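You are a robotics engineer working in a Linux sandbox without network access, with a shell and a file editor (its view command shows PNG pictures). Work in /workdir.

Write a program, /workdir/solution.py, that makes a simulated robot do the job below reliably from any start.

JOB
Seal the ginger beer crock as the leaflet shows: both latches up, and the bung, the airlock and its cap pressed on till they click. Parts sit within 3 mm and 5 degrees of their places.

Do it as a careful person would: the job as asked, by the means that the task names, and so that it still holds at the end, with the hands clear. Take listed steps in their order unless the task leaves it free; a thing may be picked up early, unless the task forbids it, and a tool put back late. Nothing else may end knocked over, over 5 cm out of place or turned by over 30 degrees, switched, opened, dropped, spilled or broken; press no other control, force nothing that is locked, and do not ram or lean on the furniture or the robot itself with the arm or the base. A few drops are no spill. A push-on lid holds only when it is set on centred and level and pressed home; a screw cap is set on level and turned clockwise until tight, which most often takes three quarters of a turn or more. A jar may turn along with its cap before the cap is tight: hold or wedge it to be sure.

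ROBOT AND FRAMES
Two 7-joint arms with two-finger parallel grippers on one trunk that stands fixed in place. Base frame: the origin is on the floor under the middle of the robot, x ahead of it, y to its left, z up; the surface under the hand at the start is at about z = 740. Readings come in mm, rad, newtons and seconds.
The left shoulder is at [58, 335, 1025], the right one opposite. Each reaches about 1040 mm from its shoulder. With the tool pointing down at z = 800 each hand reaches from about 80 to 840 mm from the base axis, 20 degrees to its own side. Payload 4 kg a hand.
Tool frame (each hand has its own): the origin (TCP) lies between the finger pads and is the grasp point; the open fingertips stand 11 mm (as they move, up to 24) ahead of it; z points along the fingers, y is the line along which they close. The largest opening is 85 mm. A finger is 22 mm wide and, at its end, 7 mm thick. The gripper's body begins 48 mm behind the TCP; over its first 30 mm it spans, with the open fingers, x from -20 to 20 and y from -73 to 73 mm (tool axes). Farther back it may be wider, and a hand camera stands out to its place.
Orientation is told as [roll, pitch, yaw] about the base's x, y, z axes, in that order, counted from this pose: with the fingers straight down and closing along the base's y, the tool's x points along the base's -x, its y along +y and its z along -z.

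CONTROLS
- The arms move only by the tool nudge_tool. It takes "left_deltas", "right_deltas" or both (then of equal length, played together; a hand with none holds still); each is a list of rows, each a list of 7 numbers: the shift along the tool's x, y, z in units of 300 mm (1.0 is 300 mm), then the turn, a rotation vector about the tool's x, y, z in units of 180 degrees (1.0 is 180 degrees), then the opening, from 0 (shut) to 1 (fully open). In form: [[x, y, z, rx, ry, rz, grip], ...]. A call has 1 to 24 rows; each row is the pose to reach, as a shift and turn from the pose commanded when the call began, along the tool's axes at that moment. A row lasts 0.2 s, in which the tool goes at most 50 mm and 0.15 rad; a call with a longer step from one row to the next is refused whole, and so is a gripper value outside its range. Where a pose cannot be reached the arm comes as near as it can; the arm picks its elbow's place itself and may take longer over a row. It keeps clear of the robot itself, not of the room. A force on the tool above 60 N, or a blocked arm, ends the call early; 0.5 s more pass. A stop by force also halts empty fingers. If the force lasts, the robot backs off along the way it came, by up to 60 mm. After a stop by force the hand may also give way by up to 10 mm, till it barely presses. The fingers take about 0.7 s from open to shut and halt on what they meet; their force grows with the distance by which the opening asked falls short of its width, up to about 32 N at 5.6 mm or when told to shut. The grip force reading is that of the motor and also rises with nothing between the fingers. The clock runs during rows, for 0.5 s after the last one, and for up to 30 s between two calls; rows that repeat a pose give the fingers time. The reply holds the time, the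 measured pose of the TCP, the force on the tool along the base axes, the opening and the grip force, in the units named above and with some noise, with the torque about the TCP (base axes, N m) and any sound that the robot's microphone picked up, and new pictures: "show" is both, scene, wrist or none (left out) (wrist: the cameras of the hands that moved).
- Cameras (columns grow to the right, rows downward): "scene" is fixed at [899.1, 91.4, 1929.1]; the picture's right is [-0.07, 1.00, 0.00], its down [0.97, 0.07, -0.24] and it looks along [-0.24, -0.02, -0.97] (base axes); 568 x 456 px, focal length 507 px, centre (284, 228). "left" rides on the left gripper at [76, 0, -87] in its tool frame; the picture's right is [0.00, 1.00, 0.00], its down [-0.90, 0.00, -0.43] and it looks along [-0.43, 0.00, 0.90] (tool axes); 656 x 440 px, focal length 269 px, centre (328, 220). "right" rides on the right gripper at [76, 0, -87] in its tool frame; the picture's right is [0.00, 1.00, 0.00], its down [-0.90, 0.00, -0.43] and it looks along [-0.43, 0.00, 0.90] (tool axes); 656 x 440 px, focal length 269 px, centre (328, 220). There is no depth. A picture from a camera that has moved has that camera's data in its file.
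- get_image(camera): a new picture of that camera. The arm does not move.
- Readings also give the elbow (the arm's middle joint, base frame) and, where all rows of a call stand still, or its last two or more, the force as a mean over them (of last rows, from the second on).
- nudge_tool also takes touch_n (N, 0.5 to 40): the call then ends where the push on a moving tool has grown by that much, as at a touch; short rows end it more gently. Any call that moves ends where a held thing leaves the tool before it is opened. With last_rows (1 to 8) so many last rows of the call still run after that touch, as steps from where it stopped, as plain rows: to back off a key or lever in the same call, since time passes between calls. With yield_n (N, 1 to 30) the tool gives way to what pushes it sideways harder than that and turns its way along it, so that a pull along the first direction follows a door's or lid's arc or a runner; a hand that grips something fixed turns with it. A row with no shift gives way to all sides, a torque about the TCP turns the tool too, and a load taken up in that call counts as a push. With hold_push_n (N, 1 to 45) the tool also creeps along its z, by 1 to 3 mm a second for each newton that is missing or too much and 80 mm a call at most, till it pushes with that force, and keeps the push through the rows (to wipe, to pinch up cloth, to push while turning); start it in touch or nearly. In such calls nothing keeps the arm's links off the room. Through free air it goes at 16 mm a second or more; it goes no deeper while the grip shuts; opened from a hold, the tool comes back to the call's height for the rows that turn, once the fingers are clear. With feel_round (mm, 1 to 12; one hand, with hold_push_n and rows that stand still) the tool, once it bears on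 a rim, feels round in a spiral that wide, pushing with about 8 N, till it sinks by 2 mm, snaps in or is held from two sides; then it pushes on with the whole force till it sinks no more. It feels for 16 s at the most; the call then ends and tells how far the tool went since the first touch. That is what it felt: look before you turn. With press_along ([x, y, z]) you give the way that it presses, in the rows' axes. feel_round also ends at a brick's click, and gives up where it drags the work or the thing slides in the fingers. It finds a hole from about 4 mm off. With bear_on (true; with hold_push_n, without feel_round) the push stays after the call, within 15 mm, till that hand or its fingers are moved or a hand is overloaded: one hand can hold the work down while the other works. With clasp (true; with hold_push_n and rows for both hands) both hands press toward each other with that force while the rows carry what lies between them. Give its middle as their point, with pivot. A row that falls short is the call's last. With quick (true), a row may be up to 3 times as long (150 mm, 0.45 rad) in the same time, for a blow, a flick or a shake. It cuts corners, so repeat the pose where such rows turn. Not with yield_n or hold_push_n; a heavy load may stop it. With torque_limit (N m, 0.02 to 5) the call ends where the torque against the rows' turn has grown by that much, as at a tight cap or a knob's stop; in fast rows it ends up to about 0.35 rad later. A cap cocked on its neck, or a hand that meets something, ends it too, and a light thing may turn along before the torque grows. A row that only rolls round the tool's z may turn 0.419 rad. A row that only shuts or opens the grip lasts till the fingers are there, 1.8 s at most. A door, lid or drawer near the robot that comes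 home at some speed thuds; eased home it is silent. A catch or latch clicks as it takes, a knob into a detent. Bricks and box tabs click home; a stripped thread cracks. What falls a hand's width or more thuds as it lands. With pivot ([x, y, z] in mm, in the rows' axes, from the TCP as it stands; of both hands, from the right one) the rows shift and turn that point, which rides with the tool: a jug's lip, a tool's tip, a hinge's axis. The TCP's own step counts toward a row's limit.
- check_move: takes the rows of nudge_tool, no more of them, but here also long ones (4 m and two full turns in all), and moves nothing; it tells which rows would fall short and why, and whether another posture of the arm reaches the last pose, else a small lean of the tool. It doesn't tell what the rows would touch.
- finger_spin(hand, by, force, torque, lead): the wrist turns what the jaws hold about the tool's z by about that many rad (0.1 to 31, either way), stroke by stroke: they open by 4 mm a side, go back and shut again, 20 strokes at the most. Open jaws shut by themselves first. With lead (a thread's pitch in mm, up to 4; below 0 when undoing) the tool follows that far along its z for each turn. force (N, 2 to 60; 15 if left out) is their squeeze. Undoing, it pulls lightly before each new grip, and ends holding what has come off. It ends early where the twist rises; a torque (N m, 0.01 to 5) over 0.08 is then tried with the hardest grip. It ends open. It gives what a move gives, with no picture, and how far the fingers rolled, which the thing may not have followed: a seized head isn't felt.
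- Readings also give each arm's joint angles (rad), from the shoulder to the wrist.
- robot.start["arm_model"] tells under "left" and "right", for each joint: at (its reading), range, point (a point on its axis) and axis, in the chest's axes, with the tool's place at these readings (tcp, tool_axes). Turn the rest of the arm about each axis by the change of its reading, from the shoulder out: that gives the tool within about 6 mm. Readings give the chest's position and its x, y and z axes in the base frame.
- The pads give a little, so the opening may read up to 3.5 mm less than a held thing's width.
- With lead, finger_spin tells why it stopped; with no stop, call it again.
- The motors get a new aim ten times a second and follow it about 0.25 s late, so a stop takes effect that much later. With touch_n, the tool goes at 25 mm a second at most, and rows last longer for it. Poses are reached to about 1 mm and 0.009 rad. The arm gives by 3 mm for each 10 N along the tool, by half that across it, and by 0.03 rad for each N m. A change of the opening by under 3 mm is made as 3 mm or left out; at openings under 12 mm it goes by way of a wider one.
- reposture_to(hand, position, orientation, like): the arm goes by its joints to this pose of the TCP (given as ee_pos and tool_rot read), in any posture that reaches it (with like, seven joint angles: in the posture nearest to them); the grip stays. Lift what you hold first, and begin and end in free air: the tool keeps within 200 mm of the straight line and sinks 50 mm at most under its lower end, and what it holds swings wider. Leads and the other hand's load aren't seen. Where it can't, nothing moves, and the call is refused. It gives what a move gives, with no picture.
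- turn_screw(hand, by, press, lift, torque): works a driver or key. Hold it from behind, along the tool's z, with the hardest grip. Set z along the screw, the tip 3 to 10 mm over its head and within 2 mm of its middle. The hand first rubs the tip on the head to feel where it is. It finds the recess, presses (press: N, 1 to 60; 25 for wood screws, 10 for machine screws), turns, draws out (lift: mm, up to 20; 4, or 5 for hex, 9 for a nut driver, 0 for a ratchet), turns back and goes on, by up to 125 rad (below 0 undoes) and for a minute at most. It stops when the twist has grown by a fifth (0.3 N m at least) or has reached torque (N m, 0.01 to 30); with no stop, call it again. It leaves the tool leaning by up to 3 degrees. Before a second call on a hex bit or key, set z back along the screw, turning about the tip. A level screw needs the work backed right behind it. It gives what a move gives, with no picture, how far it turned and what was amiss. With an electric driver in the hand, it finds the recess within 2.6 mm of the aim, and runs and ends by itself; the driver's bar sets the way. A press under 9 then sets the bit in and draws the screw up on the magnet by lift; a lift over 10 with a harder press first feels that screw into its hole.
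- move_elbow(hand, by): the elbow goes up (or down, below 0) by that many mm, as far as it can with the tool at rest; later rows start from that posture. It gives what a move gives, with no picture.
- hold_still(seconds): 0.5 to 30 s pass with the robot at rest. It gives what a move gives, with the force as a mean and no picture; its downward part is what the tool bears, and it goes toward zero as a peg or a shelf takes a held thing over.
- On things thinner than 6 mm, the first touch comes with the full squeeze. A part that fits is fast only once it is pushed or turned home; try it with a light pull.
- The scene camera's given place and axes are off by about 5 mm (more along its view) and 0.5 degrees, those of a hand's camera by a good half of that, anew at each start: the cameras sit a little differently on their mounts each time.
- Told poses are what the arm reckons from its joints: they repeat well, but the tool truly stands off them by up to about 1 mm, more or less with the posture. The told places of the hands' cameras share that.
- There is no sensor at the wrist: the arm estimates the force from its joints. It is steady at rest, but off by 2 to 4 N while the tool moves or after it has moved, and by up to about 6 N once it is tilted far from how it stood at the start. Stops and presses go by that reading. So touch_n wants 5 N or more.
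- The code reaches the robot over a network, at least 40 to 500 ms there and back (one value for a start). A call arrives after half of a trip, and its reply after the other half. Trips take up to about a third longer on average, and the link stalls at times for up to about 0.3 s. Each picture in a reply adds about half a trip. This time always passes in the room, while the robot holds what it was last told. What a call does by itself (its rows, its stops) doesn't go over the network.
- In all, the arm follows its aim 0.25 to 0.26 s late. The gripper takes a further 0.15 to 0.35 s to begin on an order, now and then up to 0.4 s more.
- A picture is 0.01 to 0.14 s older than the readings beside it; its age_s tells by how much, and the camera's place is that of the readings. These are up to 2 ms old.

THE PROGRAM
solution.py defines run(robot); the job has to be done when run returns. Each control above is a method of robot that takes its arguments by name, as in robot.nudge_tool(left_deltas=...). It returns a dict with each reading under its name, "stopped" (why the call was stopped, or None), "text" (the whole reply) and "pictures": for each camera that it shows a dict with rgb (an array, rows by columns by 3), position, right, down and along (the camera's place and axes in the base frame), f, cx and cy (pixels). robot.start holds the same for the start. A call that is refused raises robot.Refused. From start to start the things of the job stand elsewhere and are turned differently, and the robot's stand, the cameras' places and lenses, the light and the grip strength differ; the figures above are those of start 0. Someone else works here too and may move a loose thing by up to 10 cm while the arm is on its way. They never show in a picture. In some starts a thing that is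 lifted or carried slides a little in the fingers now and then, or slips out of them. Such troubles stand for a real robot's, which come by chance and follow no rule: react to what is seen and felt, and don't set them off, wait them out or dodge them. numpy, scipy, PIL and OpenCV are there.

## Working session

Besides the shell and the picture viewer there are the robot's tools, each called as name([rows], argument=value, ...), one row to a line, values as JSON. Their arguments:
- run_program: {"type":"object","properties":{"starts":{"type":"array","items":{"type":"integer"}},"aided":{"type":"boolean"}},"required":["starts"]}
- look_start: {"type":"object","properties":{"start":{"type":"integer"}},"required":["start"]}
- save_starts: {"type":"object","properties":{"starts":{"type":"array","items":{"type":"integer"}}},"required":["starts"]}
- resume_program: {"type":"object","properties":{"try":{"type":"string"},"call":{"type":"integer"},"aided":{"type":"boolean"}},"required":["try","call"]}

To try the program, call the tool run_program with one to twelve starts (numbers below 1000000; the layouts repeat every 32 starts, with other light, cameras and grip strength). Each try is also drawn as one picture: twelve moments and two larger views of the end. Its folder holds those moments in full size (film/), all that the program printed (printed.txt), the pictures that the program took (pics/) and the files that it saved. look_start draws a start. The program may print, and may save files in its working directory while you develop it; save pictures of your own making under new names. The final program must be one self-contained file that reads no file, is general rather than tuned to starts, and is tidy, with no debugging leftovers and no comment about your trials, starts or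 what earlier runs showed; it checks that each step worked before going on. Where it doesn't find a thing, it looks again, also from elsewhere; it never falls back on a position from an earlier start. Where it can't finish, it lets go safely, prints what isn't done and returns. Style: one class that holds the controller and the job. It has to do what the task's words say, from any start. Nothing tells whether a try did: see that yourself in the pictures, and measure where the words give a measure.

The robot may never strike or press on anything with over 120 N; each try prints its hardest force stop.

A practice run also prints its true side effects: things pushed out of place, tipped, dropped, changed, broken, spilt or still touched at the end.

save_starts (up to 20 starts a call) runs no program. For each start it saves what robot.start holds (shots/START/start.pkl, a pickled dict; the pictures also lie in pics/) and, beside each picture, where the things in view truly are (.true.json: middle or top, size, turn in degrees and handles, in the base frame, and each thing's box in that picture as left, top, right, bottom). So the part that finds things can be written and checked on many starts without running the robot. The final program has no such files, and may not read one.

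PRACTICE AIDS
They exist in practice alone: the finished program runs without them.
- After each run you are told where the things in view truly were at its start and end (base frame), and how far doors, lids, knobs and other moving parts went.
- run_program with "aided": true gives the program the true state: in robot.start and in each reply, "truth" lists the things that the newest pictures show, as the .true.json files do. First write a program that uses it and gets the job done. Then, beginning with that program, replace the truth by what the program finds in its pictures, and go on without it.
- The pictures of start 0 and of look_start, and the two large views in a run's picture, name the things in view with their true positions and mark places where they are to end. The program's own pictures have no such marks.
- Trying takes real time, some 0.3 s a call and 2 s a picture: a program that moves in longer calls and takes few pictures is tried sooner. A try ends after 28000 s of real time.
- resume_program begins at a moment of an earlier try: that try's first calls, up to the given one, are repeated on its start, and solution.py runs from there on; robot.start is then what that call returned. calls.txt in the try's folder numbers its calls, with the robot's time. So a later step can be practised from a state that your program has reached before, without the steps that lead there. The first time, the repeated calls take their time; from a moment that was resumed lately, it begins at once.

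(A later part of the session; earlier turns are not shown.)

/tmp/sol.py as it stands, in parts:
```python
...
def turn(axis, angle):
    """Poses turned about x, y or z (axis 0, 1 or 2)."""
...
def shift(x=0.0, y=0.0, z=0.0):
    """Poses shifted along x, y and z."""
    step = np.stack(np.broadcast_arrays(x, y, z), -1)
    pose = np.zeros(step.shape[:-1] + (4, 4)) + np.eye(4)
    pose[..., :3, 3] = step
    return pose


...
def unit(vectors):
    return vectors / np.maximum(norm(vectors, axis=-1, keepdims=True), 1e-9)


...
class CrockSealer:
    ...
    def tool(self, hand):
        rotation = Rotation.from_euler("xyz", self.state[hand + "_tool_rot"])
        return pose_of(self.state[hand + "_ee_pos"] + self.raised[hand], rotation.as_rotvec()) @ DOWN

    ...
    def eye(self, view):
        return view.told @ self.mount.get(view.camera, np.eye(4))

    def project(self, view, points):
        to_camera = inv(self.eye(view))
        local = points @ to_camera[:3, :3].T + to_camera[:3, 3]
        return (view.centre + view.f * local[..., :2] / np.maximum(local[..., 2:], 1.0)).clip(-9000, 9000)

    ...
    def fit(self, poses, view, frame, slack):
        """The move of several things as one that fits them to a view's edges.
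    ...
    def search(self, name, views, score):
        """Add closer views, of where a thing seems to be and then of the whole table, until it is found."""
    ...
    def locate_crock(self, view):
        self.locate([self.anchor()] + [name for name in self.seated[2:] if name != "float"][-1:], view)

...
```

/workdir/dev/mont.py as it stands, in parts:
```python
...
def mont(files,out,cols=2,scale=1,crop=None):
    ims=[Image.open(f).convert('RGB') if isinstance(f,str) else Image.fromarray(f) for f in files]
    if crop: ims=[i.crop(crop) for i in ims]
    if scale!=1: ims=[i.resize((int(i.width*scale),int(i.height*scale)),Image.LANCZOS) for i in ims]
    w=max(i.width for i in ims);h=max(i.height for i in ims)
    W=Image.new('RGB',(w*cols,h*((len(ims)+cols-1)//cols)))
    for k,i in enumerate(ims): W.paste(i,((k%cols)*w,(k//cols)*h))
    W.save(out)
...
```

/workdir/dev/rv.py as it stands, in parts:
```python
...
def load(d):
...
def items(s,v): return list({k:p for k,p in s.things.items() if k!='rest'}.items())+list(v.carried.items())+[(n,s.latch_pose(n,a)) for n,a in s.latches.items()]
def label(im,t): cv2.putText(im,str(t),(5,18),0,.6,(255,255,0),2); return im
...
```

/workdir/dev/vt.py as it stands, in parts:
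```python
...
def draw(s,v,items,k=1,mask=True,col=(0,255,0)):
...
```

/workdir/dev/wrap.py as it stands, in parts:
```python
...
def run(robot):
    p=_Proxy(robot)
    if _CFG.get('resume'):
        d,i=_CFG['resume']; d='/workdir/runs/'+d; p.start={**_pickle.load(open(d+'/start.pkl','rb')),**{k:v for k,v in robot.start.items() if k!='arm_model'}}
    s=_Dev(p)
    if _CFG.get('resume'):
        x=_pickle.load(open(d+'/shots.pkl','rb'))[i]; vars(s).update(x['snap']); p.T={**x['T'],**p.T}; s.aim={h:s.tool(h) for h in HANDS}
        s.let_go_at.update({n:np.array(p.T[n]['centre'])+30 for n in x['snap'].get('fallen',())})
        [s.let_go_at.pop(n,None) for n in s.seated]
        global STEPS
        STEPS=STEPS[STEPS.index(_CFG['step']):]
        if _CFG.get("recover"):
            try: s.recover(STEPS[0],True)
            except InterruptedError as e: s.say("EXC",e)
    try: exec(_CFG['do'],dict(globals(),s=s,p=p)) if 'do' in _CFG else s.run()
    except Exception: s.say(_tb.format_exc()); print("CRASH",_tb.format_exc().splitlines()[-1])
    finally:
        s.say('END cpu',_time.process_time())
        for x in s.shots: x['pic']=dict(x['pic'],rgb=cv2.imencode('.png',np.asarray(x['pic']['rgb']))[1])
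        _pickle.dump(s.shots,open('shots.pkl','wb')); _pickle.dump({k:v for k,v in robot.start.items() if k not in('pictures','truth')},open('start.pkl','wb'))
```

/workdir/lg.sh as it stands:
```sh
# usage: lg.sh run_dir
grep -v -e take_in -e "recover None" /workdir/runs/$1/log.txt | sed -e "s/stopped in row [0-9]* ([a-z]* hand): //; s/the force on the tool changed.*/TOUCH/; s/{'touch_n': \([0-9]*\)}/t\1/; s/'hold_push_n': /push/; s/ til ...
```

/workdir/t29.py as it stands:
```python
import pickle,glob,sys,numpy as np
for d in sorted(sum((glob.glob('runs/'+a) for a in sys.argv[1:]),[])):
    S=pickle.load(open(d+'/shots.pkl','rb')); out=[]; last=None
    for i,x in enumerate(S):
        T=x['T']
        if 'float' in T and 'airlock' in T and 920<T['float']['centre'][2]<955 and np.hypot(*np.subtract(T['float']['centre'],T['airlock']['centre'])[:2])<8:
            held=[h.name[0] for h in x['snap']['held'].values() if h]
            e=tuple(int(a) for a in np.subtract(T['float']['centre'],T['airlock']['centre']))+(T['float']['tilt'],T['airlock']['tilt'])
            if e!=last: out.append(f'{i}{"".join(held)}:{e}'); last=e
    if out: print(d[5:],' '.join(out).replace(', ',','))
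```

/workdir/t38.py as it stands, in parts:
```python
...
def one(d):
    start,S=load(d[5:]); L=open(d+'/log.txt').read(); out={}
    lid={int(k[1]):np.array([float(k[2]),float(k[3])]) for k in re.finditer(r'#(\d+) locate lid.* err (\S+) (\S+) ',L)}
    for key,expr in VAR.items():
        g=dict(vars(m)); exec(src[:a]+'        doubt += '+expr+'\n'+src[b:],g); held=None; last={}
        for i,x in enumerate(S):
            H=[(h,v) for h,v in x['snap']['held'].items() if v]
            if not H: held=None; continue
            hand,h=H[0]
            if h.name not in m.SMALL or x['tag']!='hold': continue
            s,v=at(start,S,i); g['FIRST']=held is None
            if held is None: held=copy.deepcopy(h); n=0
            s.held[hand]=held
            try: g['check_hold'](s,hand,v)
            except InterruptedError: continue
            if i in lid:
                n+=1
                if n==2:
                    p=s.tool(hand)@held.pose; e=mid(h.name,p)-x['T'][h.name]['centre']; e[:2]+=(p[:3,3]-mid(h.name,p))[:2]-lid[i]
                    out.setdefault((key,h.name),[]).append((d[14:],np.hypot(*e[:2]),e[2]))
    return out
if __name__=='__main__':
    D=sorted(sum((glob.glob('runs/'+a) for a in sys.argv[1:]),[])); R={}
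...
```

```bash
cd /workdir; for s in 92 93 94; do echo "--- $s"; sh lg.sh 037_start$s | sed -n '/===== airl/,/===== float/p' | grep -v -e "calibr" -e "locate lid" -e "t12 .* w 5[67]" | cut -c1-112 | head -42; done; python3 t29.py '037_*' | cut -c1-120
```

```text
--- 92
[180 t353] ===== airlock cpu 50
[180 t353] pick airlock right cost 6.1 lean 58 open 57
[184 t362] #59 locate airlock 0.68 812.3 -464.2 757.5 err 0.9 1.4 0.5 tilt 90.0/90
[186 t364] #60 locate airlock 0.71 812.3 -464.0 757.5 err 0.8 1.7 0.5 tilt 90.0/90
[190 t372] #61 hold airlock 0.37 d -0.5 0.0 -0.5 w 34.9 err 1.0 -0.1 0.2 tilt 90.0/90 true -8.9 0.1 18.5
[193 t376] #62 hold airlock 0.43 d -0.5 0.0 -0.5 w 34.9 err 0.9 0.2 0.3 tilt 89.9/90 true -9.4 -0.2 18.1
[194 t383] DROP airlock 0.49 724 -342 953
[195 t385]    r  [714.6, -367.4, 1001.3] F [-3, -2, 0] w 60.3 ['heard: thud, thud'] 
[196 t387]    r  [714.6, -367.4, 1001.2] F [-3, -2, 0] w 0.0 ['heard: thud'] 
[197 t387]    lands [1494.0, -288.0, 17.0] 91
[231 t525] pick airlock right cost 10.0 lean 72 open 57
[235 t544] #77 locate airlock 0.36 438.4 -304.4 786.5 err -1019.9 -21.3 769.5 tilt 90.0/91
[237 t546] #78 locate airlock 0.35 441.7 -301.3 786.5 err -1017.0 -20.7 769.5 tilt 90.0/91
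[241 t553] #79 hold airlock 0.25 d 0.0 0.0 0.0 w 22.8 err -1017.0 -20.6 769.5 tilt 90.0/91 true 1169.4 -232.8 44
[244 t557] #80 hold airlock 0.20 d -1.5 0.0 -1.0 w 22.8 err -1017.5 -20.7 881.5 tilt 89.9/91 true 1202.4 -234.1 
[247 t567] #81 hold airlock 0.27 d 0.0 0.0 0.0 w 22.8 err -912.4 175.0 964.1 tilt 0.2/91 true -833.0 882.0 597.6
[250 t570] #82 hold airlock 0.24 d -0.5 0.0 -0.5 w 22.8 err -914.1 176.0 924.4 tilt 0.2/91 true -795.4 883.3 585
[252 t576]    r t7 [575.7, -120.1, 917.1] F [-3, -3, 2] w 22.8  
[255 t579] #83 hold airlock 0.27 d -0.0 -0.0 0.0 w 22.8 err -913.1 174.5 964.3 tilt 0.1/91 true -832.8 881.1 600
[258 t582] #84 hold airlock 0.24 d -0.0 -0.0 0.0 w 22.8 err -913.7 176.5 925.5 tilt 0.2/91 true -796.6 883.3 585
[260 t588]    r t7 [575.9, -119.4, 916.9] F [-4, -3, 4] w 22.8  
[263 t591] #85 hold airlock 0.28 d 0.0 0.0 0.0 w 22.8 err -912.4 174.4 963.9 tilt 0.1/91 true -830.7 880.5 602.5
[266 t594] #86 hold airlock 0.25 d -0.0 -0.0 0.0 w 22.8 err -913.9 176.9 924.8 tilt 0.2/91 true -796.1 884.8 583
[268 t600]    r t7 [576.1, -120.4, 916.9] F [-4, -4, 4] w 22.8  
[274 t614] #87 hold airlock 0.21 d 0.0 0.0 0.0 w 22.8 err -1117.5 359.0 870.5 tilt 89.8/91 true 909.4 -949.3 634
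[276 t619]    r t6 [381.7, 55.6, 768.8] F [-2, -1, 1] w 22.8  TOUCH
[277 t622]    r {push2} [381.8, 55.8, 768.7] F [-2, -1, 3] w 22.8  
[280 t625] #88 locate airlock 0.21 349.5 100.6 757.5 err -1124.5 358.6 740.5 tilt 90.0/91
[309 t724] pick airlock right cost 19.1 lean 90 open 57
[313 t741] #100 locate airlock 0.00 609.3 -195.6 879.5 err -866.7 123.6 862.5 tilt 90.0/91
[430 t1200] END cpu 402.023551054
--- 93
[163 t278] ===== airlock cpu 42
[163 t278] pick airlock right cost 1.6 lean 135 open 57
[166 t284] #54 locate airlock 0.74 954.7 -395.4 757.5 err 0.0 1.9 0.5 tilt 90.0/90
[168 t286] #55 locate airlock 0.78 953.3 -396.4 757.5 err -1.2 1.4 0.5 tilt 90.0/90
[172 t293] #56 hold airlock 0.78 d 0.5 0.0 0.5 w 34.7 err -0.6 0.9 -0.5 tilt 90.0/90 true -6.7 0.7 7.4
[175 t297] #57 hold airlock 0.64 d -0.0 0.0 -0.0 w 34.7 err -0.8 1.1 -0.2 tilt 90.0/90 true -6.8 0.8 7.8
[180 t309] #58 hold airlock 0.47 d 1.0 -0.0 0.5 w 34.7 err -0.5 1.0 0.2 tilt 89.9/90 true -7.5 0.5 7.1
[182 t314]    r t6 [440.3, -311.2, 767.7] F [0, 0, 3] w 34.7  TOUCH
[183 t316]    r {push2} [440.1, -310.9, 767.9] F [1, 1, 1] w 34.7  
[186 t319] #59 locate airlock 0.54 445.3 -346.2 757.5 err 1.2 0.8 0.5 tilt 90.0/91
[186 t319] pick airlock right cost 6.1 lean 58 open 57
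[191 t330] #60 locate airlock 0.72 445.0 -345.8 757.5 err 0.9 1.2 0.5 tilt 90.0/91
[193 t332] #61 locate airlock 0.77 444.9 -345.8 757.5 err 0.8 1.2 0.5 tilt 90.0/91
[197 t337] #62 hold airlock 0.44 d 0.0 0.0 0.0 w 33.6 err 0.1 1.2 0.5 tilt 90.0/91 true -9.9 -0.1 20.3
[200 t340] #63 hold airlock 0.41 d 0.0 -0.0 0.0 w 33.6 err -0.8 0.9 -0.4 tilt 90.0/91 true -10.2 0.8 19.4
[202 t347] DROP airlock 0.86 536 -94 906
[203 t348]    r  [544.3, -90.5, 960.0] F [0, 0, 2] w 58.9 ['heard: thud'] 
[204 t350]    r  [543.7, -91.2, 960.2] F [1, 0, 3] w 0.0 ['heard: thud, thud'] 
[205 t350]    lands [200.0, 179.0, 33.0] 122
[236 t458] pick airlock right cost 0.3 lean 135 open 57
[241 t478] #76 locate airlock 0.28 710.4 -344.4 841.0 err 510.4 -523.4 772.0 tilt 180.0/122
[243 t480] #77 locate airlock 0.00 710.4 -344.4 841.0 err 510.4 -523.4 772.0 tilt 180.0/122
[390 t1021] END cpu 375.945163278
--- 94
[167 t300] ===== airlock cpu 43
[167 t300] pick airlock left cost 0.7 lean 90 open 85.0
[171 t309] #54 locate airlock 0.61 805.6 27.9 757.5 err -0.8 0.9 0.5 tilt 90.0/90
[173 t311] #55 locate airlock 0.00 805.6 27.9 757.5 err 63.2 38.9 0.5 tilt 90.0/91
[186 t346]    l t10 [764.7, 92.8, 791.5] F [2, 0, 2] w 0.0  
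[187 t352]    l t10 [764.1, 23.6, 767.3] F [1, 2, 1] w 0.0  
[188 t354]    l t10 [764.6, 4.0, 767.8] F [0, 0, 0] w 0.0  
[205 t409]    r t10 [737.0, -86.0, 791.9] F [2, 2, 0] w 0.0  
[206 t414]    r t10 [763.6, -22.3, 767.7] F [2, 2, 0] w 0.0  
[207 t416]    r t10 [767.9, -11.4, 767.8] F [2, 2, -1] w 0.0  
[225 t469]    l t10 [758.4, 79.0, 791.2] F [0, 0, 2] w 0.0  
[226 t474]    l t10 [758.5, 8.5, 767.6] F [2, -2, 2] w 0.0  
[227 t476]    l t10 [758.2, 0.7, 767.5] F [3, -1, 0] w 0.0  
[240 t508] pick airlock right cost 8.1 lean 105 open 57
[243 t517] #74 locate airlock 0.73 719.0 -44.8 757.5 err 1.2 -0.0 0.5 tilt 90.0/91
[245 t519] #75 locate airlock 0.74 718.1 -45.1 757.5 err 0.3 -0.4 0.5 tilt 90.0/91
[249 t524] #76 hold airlock 0.74 d 4.5 0.0 1.0 w 34.9 err 0.2 -0.6 0.7 tilt 90.0/90 true -6.9 -0.5 11.2
[252 t528] #77 hold airlock 0.69 d 0.0 0.0 0.0 w 34.9 err -0.6 -0.3 -0.1 tilt 90.1/90 true -6.1 0.1 10.5
[255 t536] #78 hold airlock 0.63 d 0.0 0.0 -0.5 w 34.9 err -0.1 0.1 -0.3 tilt 89.9/90 true -6.5 0.1 9.6
[257 t542]    r t6 [434.5, -174.2, 768.0] F [1, 1, 1] w 34.9  TOUCH
[258 t543]    r {push2} [434.6, -174.3, 768.0] F [1, 1, 1] w 34.9  
[261 t546] #79 locate airlock 0.77 398.4 -158.1 757.5 err 0.1 -0.5 0.5 tilt 90.0/90
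[261 t546] pick airlock right cost 5.5 lean 58 open 57
[264 t554] #80 locate airlock 0.37 397.2 -159.3 757.5 err -0.4 -0.6 0.5 tilt 90.0/90
[266 t555] #81 locate airlock 0.34 399.1 -156.6 757.5 err 0.4 0.4 0.5 tilt 90.0/90
[270 t561] #82 hold airlock 0.48 d -0.5 -0.0 -0.5 w 34.6 err -0.8 -0.6 1.2 tilt 90.0/90 true -8.8 -0.9 19.3
[273 t565] #83 hold airlock 0.48 d 0.0 -0.0 0.0 w 34.6 err -1.0 0.1 0.4 tilt 90.0/90 true -8.8 -0.4 18.4
[275 t571] DROP airlock 0.89 610 -58 912
[276 t573]    r  [608.5, -50.9, 966.3] F [0, 1, 0] w 59.5 ['heard: thud'] 
[278 t575]    lands [602.0, -116.0, 776.0] 180
[291 t607] pick airlock right cost -2.2 lean 135 open 57
[295 t622] #90 locate airlock 0.70 603.8 -116.6 812.0 err 1.8 -0.6 0.0 tilt 180.0/180
[297 t624] #91 locate airlock 0.69 603.4 -116.6 812.0 err 1.4 -0.6 0.0 tilt 180.0/180
[301 t629] #92 hold airlock 0.58 d -0.0 -0.0 -0.0 w 34.6 err -0.7 -0.6 -0.0 tilt 180.0/180 true 8.0 0.3 7.1
[304 t633] #93 hold airlock 0.53 d 0.0 -0.0 0.0 w 34.6 err -0.0 -0.7 0.3 tilt 179.9/180 true 7.6 -0.4 7.1
[309 t643] #94 hold airlock 0.73 d -1.2 0.0 -0.6 w 34.6 err 0.5 -0.6 1.0 tilt 92.0/90 true 8.3 0.1 6.9
[311 t648]    r t6 [431.8, -173.8, 767.6] F [0, 1, 2] w 34.6  TOUCH
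[312 t650]    r {push2} [431.7, -174.0, 767.6] F [0, 1, 2] w 34.6  
[315 t653] #95 locate airlock 0.64 403.1 -150.8 757.5 err 0.2 0.0 0.5 tilt 90.0/91
[315 t653] pick airlock right cost 5.7 lean 58 open 57
[318 t660] #96 locate airlock 0.34 402.4 -149.7 757.5 err -0.5 1.0 0.5 tilt 90.0/91
[320 t662] #97 locate airlock 0.39 402.5 -149.6 757.5 err -0.6 1.0 0.5 tilt 90.0/91
037_start88 71f:(1,2,30,0,0) 72:(1,2,11,0,0) 79:(2,2,11,0,0)
037_start89 83f:(1,1,33,0,1) 84:(0,2,11,1,1) 91:(-1,1,11,0,0)
037_start90 86f:(0,2,33,0,0) 87:(0,2,11,0,0) 94:(1,1,11,1,1)
037_start91 77f:(2,-1,32,0,1) 78:(2,-1,11,1,1) 105:(1,0,11,1,1)
037_start94 109f:(1,0,32,0,1) 110:(1,0,11,1,1)
037_start95 96f:(0,-1,33,0,1) 97:(0,-1,11,1,1) 104:(0,0,11,0,0)
```

```bash
cd /workdir; cat > t40.py <<'EOF'
# float error budget in the tool's axes: hold error, lid error, airlock off lid, result
from dev.rv import *
import re
R=[]
for d in sorted(sum((glob.glob('runs/'+a) for a in sys.argv[1:]),[])):
    L=open(d+'/log.txt').read(); k=re.findall(r'#(\d+) hold float .*? d (\S+) \S+ (\S+) .*?err (\S+) (\S+) (\S+)',L)
    if len(k)<4: continue
    S=pickle.load(open(d+'/shots.pkl','rb')); i=int(k[-1][0]); x=S[i]; hand=[h for h,v in x['snap']['held'].items() if v][0]; A=x['snap']['aim'][hand]
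    ax=m.unit(A[:2,0]); ay=m.unit(A[:2,1]); t=lambda v: np.array([np.dot(v[:2],ax),np.dot(v[:2],ay)])
    lid=re.search(r'#%d locate lid.* err (\S+) (\S+) '%i,L); lid=np.array(lid.groups(),float); h=np.array(k[-1][3:],float)
    T=S[i+2]['T']; off=np.subtract(T['airlock']['centre'],T['lid']['centre']); res=np.subtract(T['float']['centre'],T['airlock']['centre'])
    R.append(np.r_[t(h),t(lid),t(off),t(res)]); lean=np.degrees(np.arccos(-A[2,2]))
    print(d[14:],hand[0],'%2.0f'%lean,'hold',t(h).round(1),'z',h[2],'lid',t(lid).round(1),'air',t(off).round(1),'res',t(res).round(1),' '.join(f'{a[1]}/{a[2]}' for a in k if abs(float(a[1]))+abs(float(a[2]))>.1))
print(np.mean(R,0).round(2),np.std(R,0).round(2))
EOF
python3 t40.py '036_*' '037_*'
```

```text
64 l 20 hold [-1. -0.] z -0.4 lid [-0.2  1. ] air [0. 0.] res [1. 2.] 0.5/0.5
65 r 10 hold [-1.7  0.4] z -0.4 lid [-0.5  0.4] air [0. 0.] res [0.7 0.7] -0.5/-0.5
66 r 10 hold [-0.4 -0.1] z -0.3 lid [-0.7 -1.3] air [0. 0.] res [ 0.3 -1. ] 0.0/0.5
67 r  0 hold [ 0.2 -0.2] z 0.7 lid [ 0.1 -0.4] air [0. 0.] res [ 0. -1.] 0.0/-0.5 0.0/-0.5 0.5/0.5
68 r  0 hold [-0.7  0.6] z -2.0 lid [-1.2  0.4] air [ 0. -1.] res [-0.  1.] -0.0/1.5
69 l 10 hold [ 0.2 -0.5] z -0.8 lid [ 0.1 -0.7] air [0. 0.] res [-0. -1.] -0.5/0.0 -0.5/0.0
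70 r 10 hold [-0.5 -1. ] z 0.2 lid [-0.5 -1.4] air [0. 0.] res [ 1. -1.] 0.5/0.0
71 r  0 hold [-1.9 -0.3] z -1.7 lid [-1.4 -0.8] air [0. 0.] res [ 1. -1.] 0.0/1.0 -0.5/0.0
72 r  0 hold [-0.3  0.3] z -0.5 lid [0.7 0.1] air [0. 0.] res [1. 0.] -0.5/-0.0
73 l  0 hold [-0.1 -0.3] z -0.4 lid [0.5 0.2] air [0. 0.] res [0. 0.] 0.0/-0.5 -0.5/0.0
74 r  0 hold [0.1 0.6] z 0.1 lid [0.5 0.2] air [0. 0.] res [0. 0.] 0.0/-0.5
75 r 20 hold [-0.1  1.8] z -0.1 lid [0.5 0.2] air [0. 0.] res [ 0.3 -1. ] 0.5/0.0
88 r  0 hold [-0.1 -0.2] z 0.2 lid [ 1.  -1.4] air [0. 0.] res [ 0.4 -2.2] -0.0/2.0 0.5/-0.0
89 r 10 hold [-0.4  0.4] z -0.5 lid [0.4 0.6] air [-0.7  0.7] res [ 1.4 -1.4] 
90 r  0 hold [-0.9 -0.7] z 0.3 lid [-0.6  1.8] air [0. 0.] res [0.5 1.9] 0.5/0.0 -1.0/-0.5
91 r 10 hold [-0.4 -0.8] z -0.1 lid [1.3 0.4] air [ 0.7 -0.7] res [0.7 2.1] -0.5/0.0 -0.5/0.0
94 r 10 hold [-0.4 -0.6] z 0.4 lid [0.2 0.4] air [0. 0.] res [1.  0.3] 0.5/0.0 -1.0/-0.5
95 r  0 hold [-0.8 -0.6] z 0.0 lid [-0.9 -0.7] air [ 0.5 -0.9] res [-0.5  0.9] 
[-0.51 -0.06 -0.04 -0.06  0.03 -0.1   0.49 -0.04] [0.58 0.66 0.72 0.84 0.26 0.38 0.5  1.23]
```

```bash
cd /workdir; cat > t41.py <<'EOF'
# does the airlock's own outline predict the float's offset?
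from dev.rv import *
import re
from multiprocessing import Pool
def one(d):
    L=open(d+'/log.txt').read(); k=re.findall(r'#(\d+) hold float',L)
    if len(k)<4: return
    start,S=load(d[5:]); i=int(k[-1]); T=S[i+2]['T']; res=np.subtract(T['float']['centre'],T['airlock']['centre'])
    if abs(res[2]-11)>2: return
    out=[]; I=[]
    s1,v1=at(start,S,i+1); hand=[h for h,v in s1.held.items() if v][0]; A=s1.tool(hand); ax=m.unit(A[:2,0]); ay=m.unit(A[:2,1]); t=lambda v: np.array([np.dot(v[:2],ax),np.dot(v[:2],ay)])
    aimed=s1.things['airlock'][:3,3].copy(); fl=mid('float',A@s1.held[hand].pose)
    for j in (i-1,i,i+1):
        s,v=at(start,S,j); s.held=s1.held; s.locate_crock(v); p=s.things['airlock']; joint=t(p[:3,3]-fl)
        sight=(p-s.eye(v))[:3,3]; frame=m.shift(*p[:3,3])@m.turn(2,np.arctan2(sight[1],sight[0]))
        c=s.fit({'airlock':p},v,frame,(.7,1.5,0,0,0,0))@p
        out+=[*joint,*t(c[:3,3]-fl)]
        if j>=i:
            P=s.project(v,(p@[0,0,60,1])[None,:3])[0].astype(int); im=draw(s,v,[('airlock',c)],mask=False); im=np.pad(im,((90,90),(90,90),(0,0)))[P[1]+10:P[1]+170,P[0]+10:P[0]+170]; I.append(label(cv2.resize(im,(300,300)),d[-2:]))
    return np.r_[t(res),out],I
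if __name__=='__main__':
    D=sorted(sum((glob.glob('runs/'+a) for a in sys.argv[1:]),[])); O=[r for r in Pool(2).map(one,D,1) if r]; R=np.array([o[0] for o in O]); print(len(R),'res',R[:,:2].mean(0).round(2),R[:,:2].std(0).round(2))
    for n,name in enumerate(['peek joint','peek own','over joint','over own','release joint','release own']):
        E=R[:,:2]+R[:,2+2*n:4+2*n]; print(name,E.mean(0).round(2),E.std(0).round(2))
    mont(sum((o[1] for o in O[-9:]),[]),'m.png',6,1)
EOF
OMP_NUM_THREADS=1 python3 t41.py '033_*' '036_*' '037_*'
```

```text
28 res [ 0.47 -0.19] [0.59 1.05]
peek joint [ 0.54 -0.22] [0.63 1.13]
peek own [ 0.54 -0.13] [0.59 1.05]
over joint [ 0.37 -0.16] [0.58 1.01]
over own [ 0.29 -0.06] [0.58 0.94]
release joint [ 0.36 -0.09] [0.58 0.99]
release own [ 0.3  -0.01] [0.61 0.94]
```

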